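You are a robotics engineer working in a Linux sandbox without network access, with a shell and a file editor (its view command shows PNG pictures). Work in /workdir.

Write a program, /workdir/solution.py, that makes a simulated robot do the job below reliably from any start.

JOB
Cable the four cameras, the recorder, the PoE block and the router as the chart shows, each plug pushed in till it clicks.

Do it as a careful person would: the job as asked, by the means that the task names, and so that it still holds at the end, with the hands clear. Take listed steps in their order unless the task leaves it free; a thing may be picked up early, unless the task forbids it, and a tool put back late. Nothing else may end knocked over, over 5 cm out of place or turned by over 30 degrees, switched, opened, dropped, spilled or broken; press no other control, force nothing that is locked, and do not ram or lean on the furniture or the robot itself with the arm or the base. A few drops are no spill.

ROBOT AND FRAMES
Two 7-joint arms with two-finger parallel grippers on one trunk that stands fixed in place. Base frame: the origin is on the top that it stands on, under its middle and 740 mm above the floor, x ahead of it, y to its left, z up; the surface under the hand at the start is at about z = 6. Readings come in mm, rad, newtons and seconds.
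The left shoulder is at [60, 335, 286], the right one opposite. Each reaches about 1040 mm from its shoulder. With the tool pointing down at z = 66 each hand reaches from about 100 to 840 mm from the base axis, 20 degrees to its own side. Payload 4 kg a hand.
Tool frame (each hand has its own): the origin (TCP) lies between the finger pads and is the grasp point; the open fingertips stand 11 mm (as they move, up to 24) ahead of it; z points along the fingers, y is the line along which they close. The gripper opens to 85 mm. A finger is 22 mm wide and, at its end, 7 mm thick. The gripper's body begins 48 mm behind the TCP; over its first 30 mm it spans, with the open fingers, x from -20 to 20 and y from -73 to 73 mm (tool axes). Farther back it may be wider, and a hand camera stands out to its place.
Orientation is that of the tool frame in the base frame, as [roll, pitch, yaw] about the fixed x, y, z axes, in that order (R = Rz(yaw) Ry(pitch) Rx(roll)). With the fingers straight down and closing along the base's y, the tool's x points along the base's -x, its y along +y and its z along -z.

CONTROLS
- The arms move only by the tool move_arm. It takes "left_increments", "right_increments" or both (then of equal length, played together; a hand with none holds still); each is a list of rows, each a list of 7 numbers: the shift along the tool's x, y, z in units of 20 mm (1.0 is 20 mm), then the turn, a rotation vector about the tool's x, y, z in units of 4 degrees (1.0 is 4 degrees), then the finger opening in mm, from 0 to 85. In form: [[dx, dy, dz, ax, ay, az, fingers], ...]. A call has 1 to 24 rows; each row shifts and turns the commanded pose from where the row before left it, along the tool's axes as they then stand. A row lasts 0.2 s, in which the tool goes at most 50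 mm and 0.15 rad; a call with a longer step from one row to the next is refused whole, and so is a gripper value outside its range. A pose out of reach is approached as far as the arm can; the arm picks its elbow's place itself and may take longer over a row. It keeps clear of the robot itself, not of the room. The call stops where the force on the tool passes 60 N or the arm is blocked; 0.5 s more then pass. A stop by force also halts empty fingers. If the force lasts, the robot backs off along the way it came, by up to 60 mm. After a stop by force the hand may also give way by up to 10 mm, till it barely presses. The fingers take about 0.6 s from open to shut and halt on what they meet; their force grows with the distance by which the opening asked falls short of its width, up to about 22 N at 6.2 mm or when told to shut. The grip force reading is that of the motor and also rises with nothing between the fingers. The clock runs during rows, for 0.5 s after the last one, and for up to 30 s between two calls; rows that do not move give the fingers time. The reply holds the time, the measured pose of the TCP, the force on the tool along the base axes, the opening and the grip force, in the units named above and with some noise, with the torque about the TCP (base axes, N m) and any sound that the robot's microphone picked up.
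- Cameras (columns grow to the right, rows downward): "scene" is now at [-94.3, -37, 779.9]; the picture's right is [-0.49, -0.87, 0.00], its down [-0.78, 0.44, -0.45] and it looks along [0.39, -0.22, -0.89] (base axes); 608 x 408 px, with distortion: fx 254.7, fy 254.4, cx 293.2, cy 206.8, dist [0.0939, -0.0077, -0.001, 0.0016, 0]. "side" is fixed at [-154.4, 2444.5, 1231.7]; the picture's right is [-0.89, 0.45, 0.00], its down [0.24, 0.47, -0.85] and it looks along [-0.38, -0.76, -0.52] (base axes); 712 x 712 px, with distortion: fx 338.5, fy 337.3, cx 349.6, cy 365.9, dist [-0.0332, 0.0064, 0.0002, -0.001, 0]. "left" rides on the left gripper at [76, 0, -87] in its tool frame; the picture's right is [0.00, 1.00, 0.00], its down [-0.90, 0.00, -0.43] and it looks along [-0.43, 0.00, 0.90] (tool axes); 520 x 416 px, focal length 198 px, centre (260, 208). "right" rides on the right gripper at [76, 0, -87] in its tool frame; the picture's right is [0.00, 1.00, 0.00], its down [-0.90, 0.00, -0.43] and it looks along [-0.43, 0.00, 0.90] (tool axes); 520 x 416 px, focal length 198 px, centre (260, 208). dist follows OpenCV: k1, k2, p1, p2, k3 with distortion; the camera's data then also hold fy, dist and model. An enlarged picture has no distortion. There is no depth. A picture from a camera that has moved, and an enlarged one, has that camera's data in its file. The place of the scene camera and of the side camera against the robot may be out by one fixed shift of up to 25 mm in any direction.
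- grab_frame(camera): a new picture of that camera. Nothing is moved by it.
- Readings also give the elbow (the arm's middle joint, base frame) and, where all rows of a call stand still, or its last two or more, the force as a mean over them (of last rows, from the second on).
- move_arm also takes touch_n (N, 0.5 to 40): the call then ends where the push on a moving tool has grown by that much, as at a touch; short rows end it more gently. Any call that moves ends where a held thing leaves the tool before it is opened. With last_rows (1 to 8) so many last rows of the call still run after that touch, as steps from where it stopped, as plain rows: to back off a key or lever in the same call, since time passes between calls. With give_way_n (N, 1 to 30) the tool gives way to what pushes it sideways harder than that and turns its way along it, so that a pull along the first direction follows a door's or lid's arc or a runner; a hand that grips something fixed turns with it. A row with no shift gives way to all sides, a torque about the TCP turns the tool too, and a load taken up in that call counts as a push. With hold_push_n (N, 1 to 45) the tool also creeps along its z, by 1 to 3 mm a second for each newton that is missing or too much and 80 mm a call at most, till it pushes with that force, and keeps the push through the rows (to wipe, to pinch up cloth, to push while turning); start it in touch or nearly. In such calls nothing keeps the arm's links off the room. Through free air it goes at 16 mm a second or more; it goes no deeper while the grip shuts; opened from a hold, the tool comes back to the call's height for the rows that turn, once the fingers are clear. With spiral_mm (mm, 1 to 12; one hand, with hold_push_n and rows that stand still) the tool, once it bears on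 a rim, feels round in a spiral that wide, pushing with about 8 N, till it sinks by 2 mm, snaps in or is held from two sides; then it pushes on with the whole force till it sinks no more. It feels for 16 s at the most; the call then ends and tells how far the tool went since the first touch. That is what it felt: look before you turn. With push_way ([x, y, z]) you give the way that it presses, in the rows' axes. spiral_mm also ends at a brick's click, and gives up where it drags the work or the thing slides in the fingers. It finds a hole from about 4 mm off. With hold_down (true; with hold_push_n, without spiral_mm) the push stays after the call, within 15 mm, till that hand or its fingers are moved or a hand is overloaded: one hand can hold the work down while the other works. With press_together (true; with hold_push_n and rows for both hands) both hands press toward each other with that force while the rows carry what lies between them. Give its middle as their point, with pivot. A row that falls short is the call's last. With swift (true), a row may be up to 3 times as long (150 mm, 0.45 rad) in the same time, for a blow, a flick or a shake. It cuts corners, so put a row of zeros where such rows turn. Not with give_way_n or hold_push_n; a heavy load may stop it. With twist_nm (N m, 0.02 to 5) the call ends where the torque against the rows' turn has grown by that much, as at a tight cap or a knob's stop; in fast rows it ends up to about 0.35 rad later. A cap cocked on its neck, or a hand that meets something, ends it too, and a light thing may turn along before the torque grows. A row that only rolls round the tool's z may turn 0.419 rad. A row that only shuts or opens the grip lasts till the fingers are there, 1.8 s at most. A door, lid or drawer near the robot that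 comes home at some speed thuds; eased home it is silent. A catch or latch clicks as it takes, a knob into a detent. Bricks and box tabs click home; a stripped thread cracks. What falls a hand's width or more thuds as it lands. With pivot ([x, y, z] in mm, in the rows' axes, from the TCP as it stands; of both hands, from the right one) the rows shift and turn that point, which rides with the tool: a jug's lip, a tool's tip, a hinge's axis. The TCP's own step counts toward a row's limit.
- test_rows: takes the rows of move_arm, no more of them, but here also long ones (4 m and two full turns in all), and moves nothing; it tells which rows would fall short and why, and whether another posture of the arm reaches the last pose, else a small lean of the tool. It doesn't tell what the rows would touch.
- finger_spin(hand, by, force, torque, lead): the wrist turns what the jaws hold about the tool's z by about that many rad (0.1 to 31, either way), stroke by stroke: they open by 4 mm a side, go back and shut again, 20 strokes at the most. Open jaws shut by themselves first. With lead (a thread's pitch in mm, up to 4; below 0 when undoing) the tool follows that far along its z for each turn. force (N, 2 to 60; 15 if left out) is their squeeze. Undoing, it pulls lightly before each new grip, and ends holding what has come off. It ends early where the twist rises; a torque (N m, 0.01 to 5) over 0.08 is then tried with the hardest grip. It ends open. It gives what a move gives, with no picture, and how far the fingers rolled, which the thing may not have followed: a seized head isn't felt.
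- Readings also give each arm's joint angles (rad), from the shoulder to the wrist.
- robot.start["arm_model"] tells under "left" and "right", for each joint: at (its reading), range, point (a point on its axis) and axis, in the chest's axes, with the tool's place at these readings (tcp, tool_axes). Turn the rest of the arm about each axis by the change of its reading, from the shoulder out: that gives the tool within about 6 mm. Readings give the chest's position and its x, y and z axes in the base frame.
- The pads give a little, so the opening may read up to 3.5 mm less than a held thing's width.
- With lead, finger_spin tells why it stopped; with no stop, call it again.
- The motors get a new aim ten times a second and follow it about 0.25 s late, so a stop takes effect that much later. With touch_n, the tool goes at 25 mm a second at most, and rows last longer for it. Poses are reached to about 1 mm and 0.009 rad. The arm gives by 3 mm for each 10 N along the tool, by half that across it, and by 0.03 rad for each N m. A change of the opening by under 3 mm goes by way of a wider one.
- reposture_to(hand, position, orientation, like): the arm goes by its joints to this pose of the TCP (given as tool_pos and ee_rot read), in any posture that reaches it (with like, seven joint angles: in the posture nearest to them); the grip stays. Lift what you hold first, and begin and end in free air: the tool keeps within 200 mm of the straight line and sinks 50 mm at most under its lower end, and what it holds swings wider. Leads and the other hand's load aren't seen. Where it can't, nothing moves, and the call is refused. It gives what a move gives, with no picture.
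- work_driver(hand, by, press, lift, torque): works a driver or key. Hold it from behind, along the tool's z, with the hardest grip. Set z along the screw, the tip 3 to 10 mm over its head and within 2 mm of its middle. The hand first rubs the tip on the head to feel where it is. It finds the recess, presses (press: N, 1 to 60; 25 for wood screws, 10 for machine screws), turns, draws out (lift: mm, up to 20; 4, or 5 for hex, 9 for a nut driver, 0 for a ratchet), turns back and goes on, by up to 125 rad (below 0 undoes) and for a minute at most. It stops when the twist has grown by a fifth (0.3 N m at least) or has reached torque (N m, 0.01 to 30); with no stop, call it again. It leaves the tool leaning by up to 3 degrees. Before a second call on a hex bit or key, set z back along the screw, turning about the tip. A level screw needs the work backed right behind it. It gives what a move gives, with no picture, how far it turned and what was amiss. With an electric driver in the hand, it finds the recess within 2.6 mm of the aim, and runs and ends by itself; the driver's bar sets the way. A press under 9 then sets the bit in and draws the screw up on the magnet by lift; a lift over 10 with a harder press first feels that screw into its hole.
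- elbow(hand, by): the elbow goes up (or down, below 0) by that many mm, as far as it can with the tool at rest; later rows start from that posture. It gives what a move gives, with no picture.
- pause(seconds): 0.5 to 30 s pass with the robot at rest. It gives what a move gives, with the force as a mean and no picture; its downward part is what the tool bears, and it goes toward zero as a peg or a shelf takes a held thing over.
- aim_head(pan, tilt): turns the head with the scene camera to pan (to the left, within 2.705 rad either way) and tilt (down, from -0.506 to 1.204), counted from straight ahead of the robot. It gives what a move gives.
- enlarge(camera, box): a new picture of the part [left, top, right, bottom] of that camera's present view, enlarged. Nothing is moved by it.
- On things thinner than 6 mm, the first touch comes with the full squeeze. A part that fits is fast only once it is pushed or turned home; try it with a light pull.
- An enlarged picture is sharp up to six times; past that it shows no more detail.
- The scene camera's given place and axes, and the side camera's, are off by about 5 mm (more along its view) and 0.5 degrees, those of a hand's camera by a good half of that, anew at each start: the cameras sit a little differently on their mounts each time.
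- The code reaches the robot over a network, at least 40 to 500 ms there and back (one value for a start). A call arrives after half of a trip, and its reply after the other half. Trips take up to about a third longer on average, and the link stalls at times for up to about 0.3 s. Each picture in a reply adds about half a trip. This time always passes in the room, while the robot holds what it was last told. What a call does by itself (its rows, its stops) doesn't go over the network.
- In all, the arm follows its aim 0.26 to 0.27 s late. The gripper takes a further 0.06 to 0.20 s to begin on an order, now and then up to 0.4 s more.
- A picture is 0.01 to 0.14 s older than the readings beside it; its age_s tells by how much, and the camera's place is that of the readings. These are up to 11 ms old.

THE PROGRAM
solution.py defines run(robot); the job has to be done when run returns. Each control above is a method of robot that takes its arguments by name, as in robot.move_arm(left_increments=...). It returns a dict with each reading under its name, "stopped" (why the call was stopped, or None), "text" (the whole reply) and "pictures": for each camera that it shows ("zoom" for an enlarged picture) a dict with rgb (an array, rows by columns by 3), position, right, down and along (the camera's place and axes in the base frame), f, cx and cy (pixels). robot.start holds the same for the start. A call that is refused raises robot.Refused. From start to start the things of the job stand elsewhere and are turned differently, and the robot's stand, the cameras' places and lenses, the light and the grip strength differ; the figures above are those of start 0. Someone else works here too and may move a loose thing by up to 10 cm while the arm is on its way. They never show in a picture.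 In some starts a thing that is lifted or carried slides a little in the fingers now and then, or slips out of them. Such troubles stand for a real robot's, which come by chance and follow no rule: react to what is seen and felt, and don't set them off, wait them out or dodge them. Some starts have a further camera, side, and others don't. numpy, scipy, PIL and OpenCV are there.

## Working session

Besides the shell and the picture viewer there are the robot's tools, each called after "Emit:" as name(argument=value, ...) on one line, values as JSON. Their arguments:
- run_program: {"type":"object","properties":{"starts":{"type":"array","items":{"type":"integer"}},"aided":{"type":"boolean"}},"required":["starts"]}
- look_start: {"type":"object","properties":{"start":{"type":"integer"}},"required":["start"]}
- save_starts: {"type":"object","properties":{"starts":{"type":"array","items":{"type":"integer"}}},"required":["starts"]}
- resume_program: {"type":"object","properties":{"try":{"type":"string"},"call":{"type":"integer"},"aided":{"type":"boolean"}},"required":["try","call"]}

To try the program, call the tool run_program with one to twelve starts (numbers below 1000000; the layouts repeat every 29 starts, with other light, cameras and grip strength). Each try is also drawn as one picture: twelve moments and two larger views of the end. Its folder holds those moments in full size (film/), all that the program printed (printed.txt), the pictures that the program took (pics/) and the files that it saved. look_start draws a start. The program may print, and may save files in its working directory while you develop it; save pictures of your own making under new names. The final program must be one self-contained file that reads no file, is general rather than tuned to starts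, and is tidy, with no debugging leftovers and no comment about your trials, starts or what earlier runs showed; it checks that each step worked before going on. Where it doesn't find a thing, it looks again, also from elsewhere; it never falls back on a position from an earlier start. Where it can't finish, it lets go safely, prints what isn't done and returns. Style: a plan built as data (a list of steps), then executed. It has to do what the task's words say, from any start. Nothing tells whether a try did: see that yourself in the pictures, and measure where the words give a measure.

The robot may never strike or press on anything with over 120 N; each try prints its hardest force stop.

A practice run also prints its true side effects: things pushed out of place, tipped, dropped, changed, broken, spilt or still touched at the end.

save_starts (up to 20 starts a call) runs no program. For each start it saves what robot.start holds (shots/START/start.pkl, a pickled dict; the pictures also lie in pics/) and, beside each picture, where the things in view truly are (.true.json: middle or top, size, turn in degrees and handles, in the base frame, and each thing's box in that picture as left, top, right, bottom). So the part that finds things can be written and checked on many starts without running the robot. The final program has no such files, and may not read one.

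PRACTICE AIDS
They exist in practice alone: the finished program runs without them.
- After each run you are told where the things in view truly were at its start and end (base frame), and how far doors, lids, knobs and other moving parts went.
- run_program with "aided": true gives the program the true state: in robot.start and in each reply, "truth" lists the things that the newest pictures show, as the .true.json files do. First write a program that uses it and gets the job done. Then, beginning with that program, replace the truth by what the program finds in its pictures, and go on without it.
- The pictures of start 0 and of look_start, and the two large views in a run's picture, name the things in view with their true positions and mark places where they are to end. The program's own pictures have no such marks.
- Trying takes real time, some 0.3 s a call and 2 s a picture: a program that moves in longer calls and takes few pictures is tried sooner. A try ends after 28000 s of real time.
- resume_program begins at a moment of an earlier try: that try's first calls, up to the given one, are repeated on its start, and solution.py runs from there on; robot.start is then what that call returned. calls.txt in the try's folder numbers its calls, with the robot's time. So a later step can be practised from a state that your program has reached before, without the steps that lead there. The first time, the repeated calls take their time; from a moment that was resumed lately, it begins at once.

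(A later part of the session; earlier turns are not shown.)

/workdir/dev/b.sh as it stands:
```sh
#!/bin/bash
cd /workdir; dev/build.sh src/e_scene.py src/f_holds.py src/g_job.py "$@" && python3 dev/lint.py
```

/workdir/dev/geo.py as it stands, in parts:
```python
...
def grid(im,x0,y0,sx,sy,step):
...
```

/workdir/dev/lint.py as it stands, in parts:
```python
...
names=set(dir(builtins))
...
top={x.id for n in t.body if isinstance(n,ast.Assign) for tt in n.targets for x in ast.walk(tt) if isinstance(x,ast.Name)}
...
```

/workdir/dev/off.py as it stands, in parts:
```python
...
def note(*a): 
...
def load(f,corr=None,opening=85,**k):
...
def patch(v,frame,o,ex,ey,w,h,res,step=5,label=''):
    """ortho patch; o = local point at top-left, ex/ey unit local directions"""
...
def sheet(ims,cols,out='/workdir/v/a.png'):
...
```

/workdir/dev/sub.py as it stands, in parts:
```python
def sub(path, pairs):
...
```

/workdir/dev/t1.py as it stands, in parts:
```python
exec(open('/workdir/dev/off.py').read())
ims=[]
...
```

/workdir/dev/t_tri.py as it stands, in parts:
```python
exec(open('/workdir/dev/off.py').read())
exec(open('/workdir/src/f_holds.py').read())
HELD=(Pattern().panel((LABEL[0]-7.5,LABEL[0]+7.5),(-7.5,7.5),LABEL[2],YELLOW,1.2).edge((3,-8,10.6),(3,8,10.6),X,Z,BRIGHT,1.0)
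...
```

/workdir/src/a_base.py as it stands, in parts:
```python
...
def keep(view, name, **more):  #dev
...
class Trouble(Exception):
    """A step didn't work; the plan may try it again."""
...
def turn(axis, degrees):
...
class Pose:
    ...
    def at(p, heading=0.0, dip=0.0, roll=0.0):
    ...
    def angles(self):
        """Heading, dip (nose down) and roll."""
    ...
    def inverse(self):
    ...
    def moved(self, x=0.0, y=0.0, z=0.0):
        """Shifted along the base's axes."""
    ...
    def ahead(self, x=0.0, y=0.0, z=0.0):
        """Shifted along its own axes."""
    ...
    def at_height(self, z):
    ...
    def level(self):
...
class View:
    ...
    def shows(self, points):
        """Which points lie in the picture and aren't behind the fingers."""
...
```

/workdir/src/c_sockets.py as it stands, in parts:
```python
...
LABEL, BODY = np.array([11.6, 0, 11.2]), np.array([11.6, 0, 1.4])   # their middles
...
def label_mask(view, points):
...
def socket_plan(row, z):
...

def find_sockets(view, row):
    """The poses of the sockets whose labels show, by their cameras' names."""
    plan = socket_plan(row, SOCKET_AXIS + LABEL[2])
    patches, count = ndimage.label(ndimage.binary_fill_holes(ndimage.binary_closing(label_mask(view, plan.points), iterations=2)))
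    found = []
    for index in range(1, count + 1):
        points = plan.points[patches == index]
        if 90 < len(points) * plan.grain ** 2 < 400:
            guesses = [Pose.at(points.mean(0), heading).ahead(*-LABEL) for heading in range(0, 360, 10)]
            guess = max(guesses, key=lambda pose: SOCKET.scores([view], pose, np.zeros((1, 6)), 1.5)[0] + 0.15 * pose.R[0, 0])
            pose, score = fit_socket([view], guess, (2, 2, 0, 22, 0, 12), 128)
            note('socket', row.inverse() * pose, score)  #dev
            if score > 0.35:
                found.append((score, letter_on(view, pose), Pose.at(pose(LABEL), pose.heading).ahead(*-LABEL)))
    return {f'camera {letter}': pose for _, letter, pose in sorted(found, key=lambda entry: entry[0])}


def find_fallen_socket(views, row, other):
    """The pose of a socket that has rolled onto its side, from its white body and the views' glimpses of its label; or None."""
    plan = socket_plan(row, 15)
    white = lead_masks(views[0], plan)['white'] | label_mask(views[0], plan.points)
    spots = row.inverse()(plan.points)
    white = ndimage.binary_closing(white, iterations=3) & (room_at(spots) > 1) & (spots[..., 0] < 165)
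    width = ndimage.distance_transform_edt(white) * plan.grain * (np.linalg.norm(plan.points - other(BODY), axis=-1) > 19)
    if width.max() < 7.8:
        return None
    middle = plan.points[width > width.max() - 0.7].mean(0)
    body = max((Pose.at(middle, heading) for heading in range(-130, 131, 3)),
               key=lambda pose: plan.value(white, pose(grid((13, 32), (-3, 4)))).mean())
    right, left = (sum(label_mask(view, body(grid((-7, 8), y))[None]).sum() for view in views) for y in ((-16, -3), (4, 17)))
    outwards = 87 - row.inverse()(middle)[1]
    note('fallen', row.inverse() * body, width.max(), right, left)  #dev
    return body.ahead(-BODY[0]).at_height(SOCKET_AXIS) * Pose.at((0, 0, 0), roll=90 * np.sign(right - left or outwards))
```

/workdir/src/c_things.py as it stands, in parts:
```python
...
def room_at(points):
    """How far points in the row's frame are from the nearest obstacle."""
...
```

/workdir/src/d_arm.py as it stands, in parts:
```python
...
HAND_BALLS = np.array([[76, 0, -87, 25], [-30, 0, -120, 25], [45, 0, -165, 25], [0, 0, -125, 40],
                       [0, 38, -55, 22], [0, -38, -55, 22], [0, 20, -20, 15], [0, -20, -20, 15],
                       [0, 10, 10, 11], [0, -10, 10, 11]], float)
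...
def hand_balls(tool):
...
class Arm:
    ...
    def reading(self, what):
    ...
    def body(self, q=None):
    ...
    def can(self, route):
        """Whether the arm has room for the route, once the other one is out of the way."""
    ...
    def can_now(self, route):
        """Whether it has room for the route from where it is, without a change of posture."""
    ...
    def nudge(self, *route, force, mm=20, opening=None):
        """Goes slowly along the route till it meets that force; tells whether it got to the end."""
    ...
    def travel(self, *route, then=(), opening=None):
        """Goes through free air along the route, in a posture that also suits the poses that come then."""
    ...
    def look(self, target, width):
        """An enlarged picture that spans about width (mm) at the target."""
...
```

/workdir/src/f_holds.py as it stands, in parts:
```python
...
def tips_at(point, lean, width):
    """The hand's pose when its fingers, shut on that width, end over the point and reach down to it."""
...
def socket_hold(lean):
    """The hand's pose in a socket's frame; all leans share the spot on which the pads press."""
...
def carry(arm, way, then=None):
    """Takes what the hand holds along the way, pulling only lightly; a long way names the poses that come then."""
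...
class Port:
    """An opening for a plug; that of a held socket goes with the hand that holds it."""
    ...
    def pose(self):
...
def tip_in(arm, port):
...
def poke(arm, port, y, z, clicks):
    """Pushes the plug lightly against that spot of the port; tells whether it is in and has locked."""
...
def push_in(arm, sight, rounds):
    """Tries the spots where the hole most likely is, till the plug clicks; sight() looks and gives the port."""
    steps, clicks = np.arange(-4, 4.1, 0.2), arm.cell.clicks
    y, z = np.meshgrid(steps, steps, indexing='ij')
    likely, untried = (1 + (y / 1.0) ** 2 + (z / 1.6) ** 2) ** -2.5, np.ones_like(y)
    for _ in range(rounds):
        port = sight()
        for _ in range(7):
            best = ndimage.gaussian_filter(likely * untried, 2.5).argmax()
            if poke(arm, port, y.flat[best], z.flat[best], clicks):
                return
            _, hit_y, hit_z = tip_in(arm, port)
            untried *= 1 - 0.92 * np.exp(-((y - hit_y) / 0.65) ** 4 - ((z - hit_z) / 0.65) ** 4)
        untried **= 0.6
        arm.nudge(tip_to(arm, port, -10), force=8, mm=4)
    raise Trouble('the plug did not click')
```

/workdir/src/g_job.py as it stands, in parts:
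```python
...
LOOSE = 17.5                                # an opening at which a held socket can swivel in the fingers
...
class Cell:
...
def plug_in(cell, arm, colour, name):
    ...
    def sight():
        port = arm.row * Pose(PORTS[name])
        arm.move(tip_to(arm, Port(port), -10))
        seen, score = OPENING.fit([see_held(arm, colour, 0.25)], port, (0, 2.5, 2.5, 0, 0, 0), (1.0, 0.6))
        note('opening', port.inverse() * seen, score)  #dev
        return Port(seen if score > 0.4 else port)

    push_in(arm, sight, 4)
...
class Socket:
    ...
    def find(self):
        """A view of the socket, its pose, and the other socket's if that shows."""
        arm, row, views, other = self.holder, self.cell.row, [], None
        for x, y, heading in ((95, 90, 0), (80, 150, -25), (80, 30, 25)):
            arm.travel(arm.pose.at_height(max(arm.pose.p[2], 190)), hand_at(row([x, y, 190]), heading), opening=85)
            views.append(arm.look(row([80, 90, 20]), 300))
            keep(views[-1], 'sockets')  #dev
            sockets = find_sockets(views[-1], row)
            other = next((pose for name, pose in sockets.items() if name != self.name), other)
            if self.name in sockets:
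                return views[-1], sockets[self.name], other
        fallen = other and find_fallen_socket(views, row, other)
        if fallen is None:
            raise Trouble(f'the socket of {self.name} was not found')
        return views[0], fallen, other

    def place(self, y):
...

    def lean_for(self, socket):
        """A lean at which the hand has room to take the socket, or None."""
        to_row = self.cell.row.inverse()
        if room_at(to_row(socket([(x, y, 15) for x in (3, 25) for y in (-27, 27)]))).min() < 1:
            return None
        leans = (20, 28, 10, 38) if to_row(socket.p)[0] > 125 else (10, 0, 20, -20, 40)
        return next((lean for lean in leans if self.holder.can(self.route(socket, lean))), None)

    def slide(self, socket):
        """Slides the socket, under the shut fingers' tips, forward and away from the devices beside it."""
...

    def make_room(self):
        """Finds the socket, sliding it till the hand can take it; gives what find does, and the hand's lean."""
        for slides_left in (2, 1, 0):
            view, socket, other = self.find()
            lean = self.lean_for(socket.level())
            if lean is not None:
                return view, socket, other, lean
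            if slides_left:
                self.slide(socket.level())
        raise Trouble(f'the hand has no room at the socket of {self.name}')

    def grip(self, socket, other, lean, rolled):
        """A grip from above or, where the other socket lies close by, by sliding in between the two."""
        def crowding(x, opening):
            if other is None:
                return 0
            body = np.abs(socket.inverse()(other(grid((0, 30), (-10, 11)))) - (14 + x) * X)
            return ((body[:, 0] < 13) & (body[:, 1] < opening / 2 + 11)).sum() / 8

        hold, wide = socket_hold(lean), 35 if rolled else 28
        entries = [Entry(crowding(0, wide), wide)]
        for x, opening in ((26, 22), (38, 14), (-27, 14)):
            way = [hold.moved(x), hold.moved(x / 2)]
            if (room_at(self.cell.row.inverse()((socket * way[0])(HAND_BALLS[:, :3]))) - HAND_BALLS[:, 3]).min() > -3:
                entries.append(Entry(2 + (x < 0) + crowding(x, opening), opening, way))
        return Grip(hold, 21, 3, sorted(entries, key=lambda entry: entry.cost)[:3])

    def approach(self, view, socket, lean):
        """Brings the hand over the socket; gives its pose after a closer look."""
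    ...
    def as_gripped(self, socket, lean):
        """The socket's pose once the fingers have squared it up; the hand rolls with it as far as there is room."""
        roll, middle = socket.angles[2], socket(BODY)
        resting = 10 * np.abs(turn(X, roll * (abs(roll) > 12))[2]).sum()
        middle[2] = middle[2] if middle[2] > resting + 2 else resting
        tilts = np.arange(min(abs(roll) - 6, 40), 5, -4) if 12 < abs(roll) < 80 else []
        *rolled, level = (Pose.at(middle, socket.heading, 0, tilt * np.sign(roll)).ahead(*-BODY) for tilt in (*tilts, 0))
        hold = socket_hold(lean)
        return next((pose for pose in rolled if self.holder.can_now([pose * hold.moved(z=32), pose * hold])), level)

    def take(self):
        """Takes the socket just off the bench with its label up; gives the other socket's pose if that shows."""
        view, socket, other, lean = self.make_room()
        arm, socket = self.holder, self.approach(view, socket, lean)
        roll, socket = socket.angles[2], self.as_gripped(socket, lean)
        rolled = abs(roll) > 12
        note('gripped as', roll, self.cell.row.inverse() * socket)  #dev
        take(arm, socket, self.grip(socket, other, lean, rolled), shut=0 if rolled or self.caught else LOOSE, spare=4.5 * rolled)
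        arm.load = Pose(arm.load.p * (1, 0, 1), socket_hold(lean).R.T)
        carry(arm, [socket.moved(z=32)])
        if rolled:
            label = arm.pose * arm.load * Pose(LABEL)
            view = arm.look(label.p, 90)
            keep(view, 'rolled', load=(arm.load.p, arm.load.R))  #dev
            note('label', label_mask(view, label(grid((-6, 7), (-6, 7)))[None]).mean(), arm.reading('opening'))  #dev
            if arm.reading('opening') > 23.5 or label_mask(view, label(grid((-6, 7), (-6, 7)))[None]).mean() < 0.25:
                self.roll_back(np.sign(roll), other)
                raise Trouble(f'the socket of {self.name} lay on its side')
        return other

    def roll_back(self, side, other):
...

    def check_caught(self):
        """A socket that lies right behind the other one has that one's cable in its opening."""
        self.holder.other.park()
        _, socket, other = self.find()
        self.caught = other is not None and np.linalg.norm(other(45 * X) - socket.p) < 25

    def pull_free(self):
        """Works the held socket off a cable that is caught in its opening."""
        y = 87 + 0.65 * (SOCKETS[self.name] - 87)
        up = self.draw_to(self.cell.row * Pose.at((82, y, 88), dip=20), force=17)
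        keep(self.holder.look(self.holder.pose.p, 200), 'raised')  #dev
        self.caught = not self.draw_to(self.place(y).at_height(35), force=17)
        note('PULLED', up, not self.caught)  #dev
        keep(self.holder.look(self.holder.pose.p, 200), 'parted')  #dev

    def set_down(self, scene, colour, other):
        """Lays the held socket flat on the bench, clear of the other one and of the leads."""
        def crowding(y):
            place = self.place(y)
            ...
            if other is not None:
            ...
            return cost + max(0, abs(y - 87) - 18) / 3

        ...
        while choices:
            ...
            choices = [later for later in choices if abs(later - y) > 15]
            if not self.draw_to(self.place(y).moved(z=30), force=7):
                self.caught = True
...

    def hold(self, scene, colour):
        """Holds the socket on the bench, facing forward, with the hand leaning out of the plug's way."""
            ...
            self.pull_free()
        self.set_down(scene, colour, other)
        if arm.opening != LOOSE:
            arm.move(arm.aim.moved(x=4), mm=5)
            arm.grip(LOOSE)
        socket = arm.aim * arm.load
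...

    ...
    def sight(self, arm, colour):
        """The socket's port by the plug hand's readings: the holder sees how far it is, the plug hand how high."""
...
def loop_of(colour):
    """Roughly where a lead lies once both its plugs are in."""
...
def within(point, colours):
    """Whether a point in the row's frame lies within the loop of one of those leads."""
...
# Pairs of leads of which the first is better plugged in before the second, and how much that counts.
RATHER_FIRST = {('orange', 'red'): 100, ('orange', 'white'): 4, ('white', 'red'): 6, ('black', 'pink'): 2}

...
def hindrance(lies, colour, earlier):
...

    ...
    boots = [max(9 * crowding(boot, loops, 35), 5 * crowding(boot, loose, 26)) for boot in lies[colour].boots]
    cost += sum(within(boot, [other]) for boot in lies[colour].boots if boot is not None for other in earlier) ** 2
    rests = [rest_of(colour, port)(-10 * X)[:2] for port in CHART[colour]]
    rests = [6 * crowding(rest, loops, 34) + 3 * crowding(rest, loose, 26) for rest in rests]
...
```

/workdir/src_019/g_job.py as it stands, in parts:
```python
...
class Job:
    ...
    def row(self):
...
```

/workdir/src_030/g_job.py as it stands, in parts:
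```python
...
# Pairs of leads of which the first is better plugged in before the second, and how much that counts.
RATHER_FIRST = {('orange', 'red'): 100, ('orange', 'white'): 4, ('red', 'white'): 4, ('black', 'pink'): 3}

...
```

```bash
cd /workdir; python3 - <<'E'
exec(open('/workdir/dev/sub.py').read())
import re
s=open('src/g_job.py').read()
a=s.index("    def take(self):"); b=s.index("    def check_caught(self):")
s=s[:a]+'''    def take(self):
        """Takes the socket just off the bench; gives the other socket's pose if that shows."""
        view, socket, other, lean = self.make_room()
        arm, socket = self.holder, self.approach(view, socket, lean)
        rolled, socket = abs(socket.angles[2]) > 12, self.as_gripped(socket, lean)
        note('gripped as', rolled, self.cell.row.inverse() * socket)  #dev
        take(arm, socket, self.grip(socket, other, lean, rolled), shut=0 if rolled or self.caught else LOOSE, spare=4.5 * rolled)
        arm.load = Pose(arm.load.p * (1, 0, 1), socket_hold(lean).R.T)
        carry(arm, [socket.moved(z=32)])
        return other

    def draw_to(self, goal, forces):
        """Draws the held socket to the goal, giving its cable slack where that catches; tells whether it got there."""
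        for force in forces:
            if self.holder.nudge(goal * self.holder.load.inverse(), force=force):
                return True
            self.holder.nudge(self.holder.pose.moved(x=20), force=10)
        return False

'''+s[b:]
open('src/g_job.py','w').write(s)
sub('/workdir/src/g_job.py',[
("('black', 'pink'): 2}","('black', 'pink'): 3}"),
("""    cost += sum(within(boot, [other]) for boot in lies[colour].boots if boot is not None for other in earlier) ** 2
""","""    cost += sum(max(within(boot, [other]), crowding(boot, [loop_of(other)], 22))
                for boot in lies[colour].boots if boot is not None for other in earlier) ** 2
"""),
("""        up = self.draw_to(self.cell.row * Pose.at((82, y, 88), dip=20), force=17)
""","""        self.draw_to(self.cell.row * Pose.at((82, y, 88), dip=20), (17, 17, 17))
"""),
("self.draw_to(self.place(y).at_height(35), force=17)","self.draw_to(self.place(y).at_height(35), (17, 17, 17, 20, 20, 24, 24, 28))"),
("note('PULLED', up, not self.caught)","note('PULLED', not self.caught)"),
("self.draw_to(self.place(y).moved(z=30), force=7)","self.draw_to(self.place(y).moved(z=30), (7, 7, 7))"),
("""        self.set_down(scene, colour, other)
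        if arm.opening""","""        self.set_down(scene, colour, other)
        if arm.reading('opening') > 23.5:
            raise Trouble(f'the socket of {self.name} was gripped by its edges')
        if arm.opening"""),
("sockets = find_sockets(views[-1], row)","sockets = find_sockets(views[-1], row, 0.65 if heading else 0.35)   # from aside, a fallen socket shows its label too"),
("""    def make_room(self):
        \"\"\"Finds the socket, sliding it till the hand can take it; gives what find does, and the hand's lean.\"\"\"
        for slides_left in (2, 1, 0):
            view, socket, other = self.find()
            lean = self.lean_for(socket.level())
            if lean is not None:
                return view, socket, other, lean
            if slides_left:
                self.slide(socket.level())
""","""    def tip_over(self, socket):
        \"\"\"Rolls a fallen socket label up, as a finger rolls a die by its top; tells whether there was room for that.\"\"\"
        arm, heading = self.holder, socket.heading + socket.angles[2]
        edge = Pose.at(socket.level()(BODY), heading).ahead(10).at_height(0)   # on this it rolls
        arc = [edge(turn(Y, angle) @ (-6, 0, 21)) for angle in range(0, 73, 9)]
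        for back, lean in ((0, 20), (180, -20), (0, 6), (180, -6)):
            corner = Pose.at(edge.R[:, 0] * 11 * np.cos(np.radians(lean)), heading + back) * tips_at((0, 0, 0), lean, 0)
            top, *way = (corner.moved(*point) for point in arc)
            if room_at(self.cell.row.inverse()(edge([20, 0, 15]))) > 0 and self.has_room([top, way[-1]], 0) and arm.can([top.moved(z=110), *way]):
                break
        else:
            return False
        arm.travel(top.moved(z=110), top.moved(z=50), then=way, opening=0)
        arm.nudge(top.moved(z=10), force=4)
        arm.nudge(top.moved(z=-3), force=2, mm=1.5)
        higher = arm.pose.p[2] - top.p[2]
        note('TIP OVER', self.cell.row.inverse() * socket, back, lean, arm.pose.p - top.p, arm.reading('contact_force'))  #dev
        keep(arm.look(socket(BODY), 110), 'tip')  #dev
        arm.nudge(*(pose.moved(z=higher - 1) for pose in (top, *way)), force=9, mm=1.5)
        note('tipped', arm.pose.p - way[-1].p, arm.reading('contact_force'))  #dev
        keep(arm.look(socket(BODY), 110), 'tipped')  #dev
        away = arm.aim.moved(*edge.R @ (12, 0, 9))
        arm.nudge(away, away.moved(z=45), force=8, mm=4)
        return True

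    def make_room(self):
        \"\"\"Finds the socket, righting and sliding it till the hand can take it; gives what find does, and the hand's lean.\"\"\"
        for moves_left in (3, 2, 1, 0):
            view, socket, other = self.find()
            if abs(socket.angles[2]) > 80 and moves_left > 1 and self.tip_over(socket):
                continue
            lean = self.lean_for(socket.level())
            if lean is not None:
                return view, socket, other, lean
            if moves_left:
                self.slide(socket.level())
"""),
("""    def lean_for(self, socket):""","""    def has_room(self, poses, margin):
        \"\"\"Whether the hand keeps that far from the devices in those poses.\"\"\"
        balls = np.vstack([hand_balls(pose) for pose in poses])
        return (room_at(self.cell.row.inverse()(balls[:, :3])) - balls[:, 3]).min() > margin

    def lean_for(self, socket):"""),
("""            if (room_at(self.cell.row.inverse()((socket * way[0])(HAND_BALLS[:, :3]))) - HAND_BALLS[:, 3]).min() > -3:
""","""            if self.has_room([socket * way[0].moved(z=z) for z in (0, 32)], 3 if rolled else -3):
"""),
("""        hold = socket_hold(lean)
        return next((pose for pose in rolled if self.holder.can_now([pose * hold.moved(z=32), pose * hold])), level)
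""","""        for pose in rolled:
            way = [pose * socket_hold(lean).moved(z=z) for z in (32, 16, 0)]
            if self.has_room(way, 4) and self.holder.can_now(way):
                return pose
        return level
"""),
("        return Port(seen if score > 0.4 else port)\n","        return Port((seen if score > 0.4 else port).moved(z=-0.9))   # a plug goes in along the opening's floor\n"),
])
sub('/workdir/src/c_sockets.py',[
('''def find_sockets(view, row):
    """The poses of the sockets whose labels show, by their cameras' names."""''','''def find_sockets(view, row, least):
    """The poses of the sockets whose labels show with at least that score, by their cameras' names."""'''),
("            if score > 0.35:","            if score > least:"),
("    plan = socket_plan(row, 15)\n","    plan = socket_plan(row, 11)\n"),
("""    outwards = 87 - row.inverse()(middle)[1]
""","""    outwards = 87 - row.inverse()(middle)[1]
    upright = label_mask(views[0], body.at_height(20)(grid((-7, 8), (-4, 5)))[None]).mean() > 0.25   # a cable lies across its label
"""),
("Pose.at((0, 0, 0), roll=90 * np.sign(right - left or outwards))","Pose.at((0, 0, 0), roll=0 if upright else 90 * np.sign(right - left or outwards))"),
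])
sub('/workdir/src/f_holds.py',[
("""    steps, clicks = np.arange(-4, 4.1, 0.2), arm.cell.clicks
    y, z = np.meshgrid(steps, steps, indexing='ij')
    likely, untried = (1 + (y / 1.0) ** 2 + (z / 1.6) ** 2) ** -2.5, np.ones_like(y)
    for _ in range(rounds):
        port = sight()
        for _ in range(7):
            best = ndimage.gaussian_filter(likely * untried, 2.5).argmax()
            if poke(arm, port, y.flat[best], z.flat[best], clicks):
                return
            _, hit_y, hit_z = tip_in(arm, port)
""","""    steps, clicks = np.arange(-5, 5.1, 0.2), arm.cell.clicks
    y, z = np.meshgrid(steps, steps, indexing='ij')
    untried = np.ones_like(y)
    for _ in range(rounds):
        port, depths = sight(), [0]
        for _ in range(7):
            # A plug that touches late is nearer to the camera than it seems, and so higher.
            middle = 0 if port.holder else -np.clip(0.8 * np.median(depths), -3, 3)
            likely = (1 + y ** 2 + ((z - middle) / 1.6) ** 2) ** -2.5
            best = ndimage.gaussian_filter(likely * untried, 2.5).argmax()
            if poke(arm, port, y.flat[best], z.flat[best], clicks):
                return
            depth, hit_y, hit_z = tip_in(arm, port)
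            depths.append(depth)
"""),
])
E
dev/b.sh; cat dev/b.sh; python3 dev/t_plan.py | sed 's/([^)]*)//g' | paste - -; cat > dev/t_fallen.py <<'E'
exec(open('/workdir/dev/off.py').read())
ims=[]
for a in sys.argv[1:]:
    r,s,n=a.split(':'); vs=[load(f'/workdir/runs/{r}_start{s}/{int(n)+k:03d}_sockets.pkl') for k in range(3)]; v=vs[0]
    found=[find_sockets(w,v.row,0.65 if i else .35) for i,w in enumerate(vs)]
    f=find_fallen_socket(vs,v.row,[p for d in found for p in d.values()][-1]); print(a,[list(d) for d in found],f and v.row.inverse()*f)
    if f:
        for w in vs: ims.append(patch(w,f.level().at_height(21),(45,25,0),(0,-1,0),(-1,0,0),50,55,0.25,10,a))
sheet(ims,6)
E
grep -a -B8 fallen runs/030_start17/log.txt | grep -a '#'; python3 dev/t_fallen.py 032:43:32 032:43:58 032:46:82 032:46:87
```

```text
undefined set()
unused defs set()
unknown self/arm attrs set()
unused globals set()
#!/bin/bash
cd /workdir; dev/build.sh src/e_scene.py src/f_holds.py src/g_job.py "$@" && python3 dev/lint.py
0 whi 3 ora 4 pin 0 red 5 pur 1 bla 6	1 whi 0 ora 4 red 10 pur 0 bla 0 pin 1
2 ora 4 whi 4 red 5 pur 1 bla 0 pin 1	3 pur 4 ora 0 whi 1 red 5 bla 0 pin 8
4 whi 0 ora 4 red 5 pur 4 bla 0 pin 1	5 pur 0 ora 0 whi 0 red 6 bla 0 pin 4
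6 ora 0 whi 6 pin 1 red 5 pur 0 bla 4	7 pin 2 pur 0 ora 0 whi 7 red 10 bla 4
8 pur 0 ora 0 whi 1 red 10 bla 2 pin 1	9 ora 7 whi 1 red 5 pur 2 bla 0 pin 1
10 ora 5 whi 2 red 5 pin 0 pur 1 bla 4	11 ora 0 whi 1 red 11 pur 1 bla 0 pin 1
12 whi 0 ora 6 red 5 pin 0 pur 1 bla 8	13 ora 0 whi 1 red 5 pur 1 bla 0 pin 7
14 whi 0 ora 9 red 10 pur 4 bla 0 pin 1	15 ora 0 whi 9 red 6 pin 0 pur 1 bla 5
16 whi 2 pin 0 pur 1 ora 5 red 5 bla 4	17 ora 0 whi 1 red 5 pur 1 bla 0 pin 1
18 ora 0 whi 1 red 6 pur 1 bla 0 pin 1	19 ora 0 whi 1 red 6 pur 0 bla 2 pin 1
20 pur 0 ora 0 whi 1 red 8 bla 0 pin 1	21 ora 0 whi 1 pin 0 red 5 pur 3 bla 6
22 ora 0 whi 3 red 5 pur 2 bla 0 pin 1	23 ora 0 whi 4 red 5 pur 1 bla 0 pin 1
24 pin 0 pur 3 ora 0 whi 2 red 9 bla 7	25 pur 0 ora 0 whi 4 red 5 bla 0 pin 1
26 pur 0 ora 0 whi 1 red 10 bla 0 pin 4	27 ora 0 whi 1 red 6 pur 0 bla 0 pin 1
28 ora 0 whi 4 red 5 pur 1 bla 0 pin 1	
 482.9 #43 sockets
 486.2 #44 sockets
 765.6 #67 sockets
 768.9 #68 sockets
032:43:32 [['camera C'], ['camera C'], ['camera C']] <40.9 36.7 8.4 | 23.0 -0.0 90.0>
032:43:58 [['camera C'], ['camera C'], ['camera C']] <41.0 37.2 8.4 | 23.0 -0.0 90.0>
032:46:82 [['camera C'], ['camera C'], ['camera C']] <17.1 77.3 8.5 | 14.0 -0.0 90.0>
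032:46:87 [['camera C'], ['camera C'], []] <109.5 87.2 8.5 | -7.0 -0.0 90.0>
(440, 1200, 3)
```

View /workdir/v/a.png

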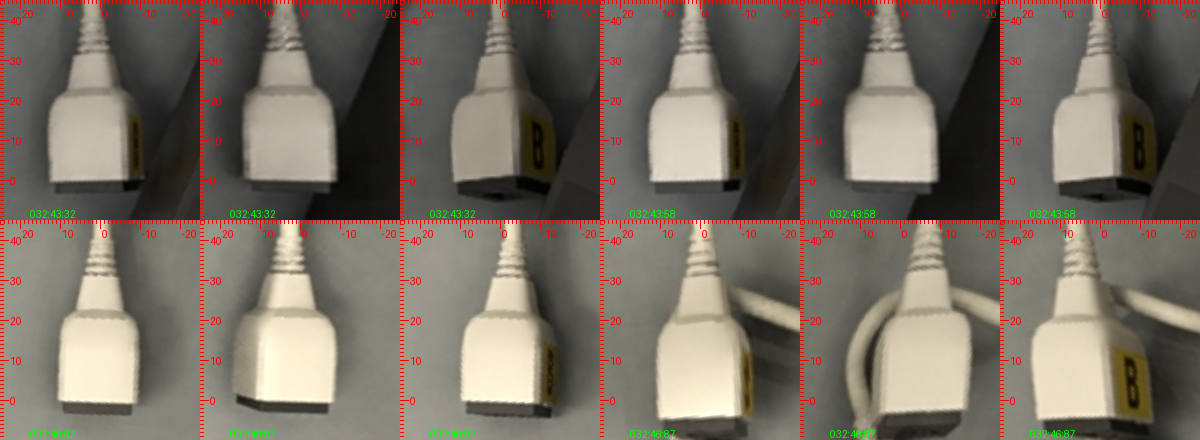

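```bash
cd /workdir && wc src/*.py && cat dev/b.sh
```

```text
   260   1427  11732 src/a_base.py
   124    815   6831 src/b_pattern.py
    98    723   5513 src/c_plugs.py
    80    586   4555 src/c_sockets.py
   102    704   5086 src/c_things.py
   342   2112  19151 src/d_arm.py
   110    736   6413 src/e_scene.py
   248   1722  12830 src/f_holds.py
   907   5579  48444 src/g_job.py
    11     38    423 src/y_dev.py
   113    525   4803 src/z_exp.py
    23     49   1208 src/z_survey.py
  2418  15016 126989 total
#!/bin/bash
cd /workdir; dev/build.sh src/e_scene.py src/f_holds.py src/g_job.py "$@" && python3 dev/lint.py
```

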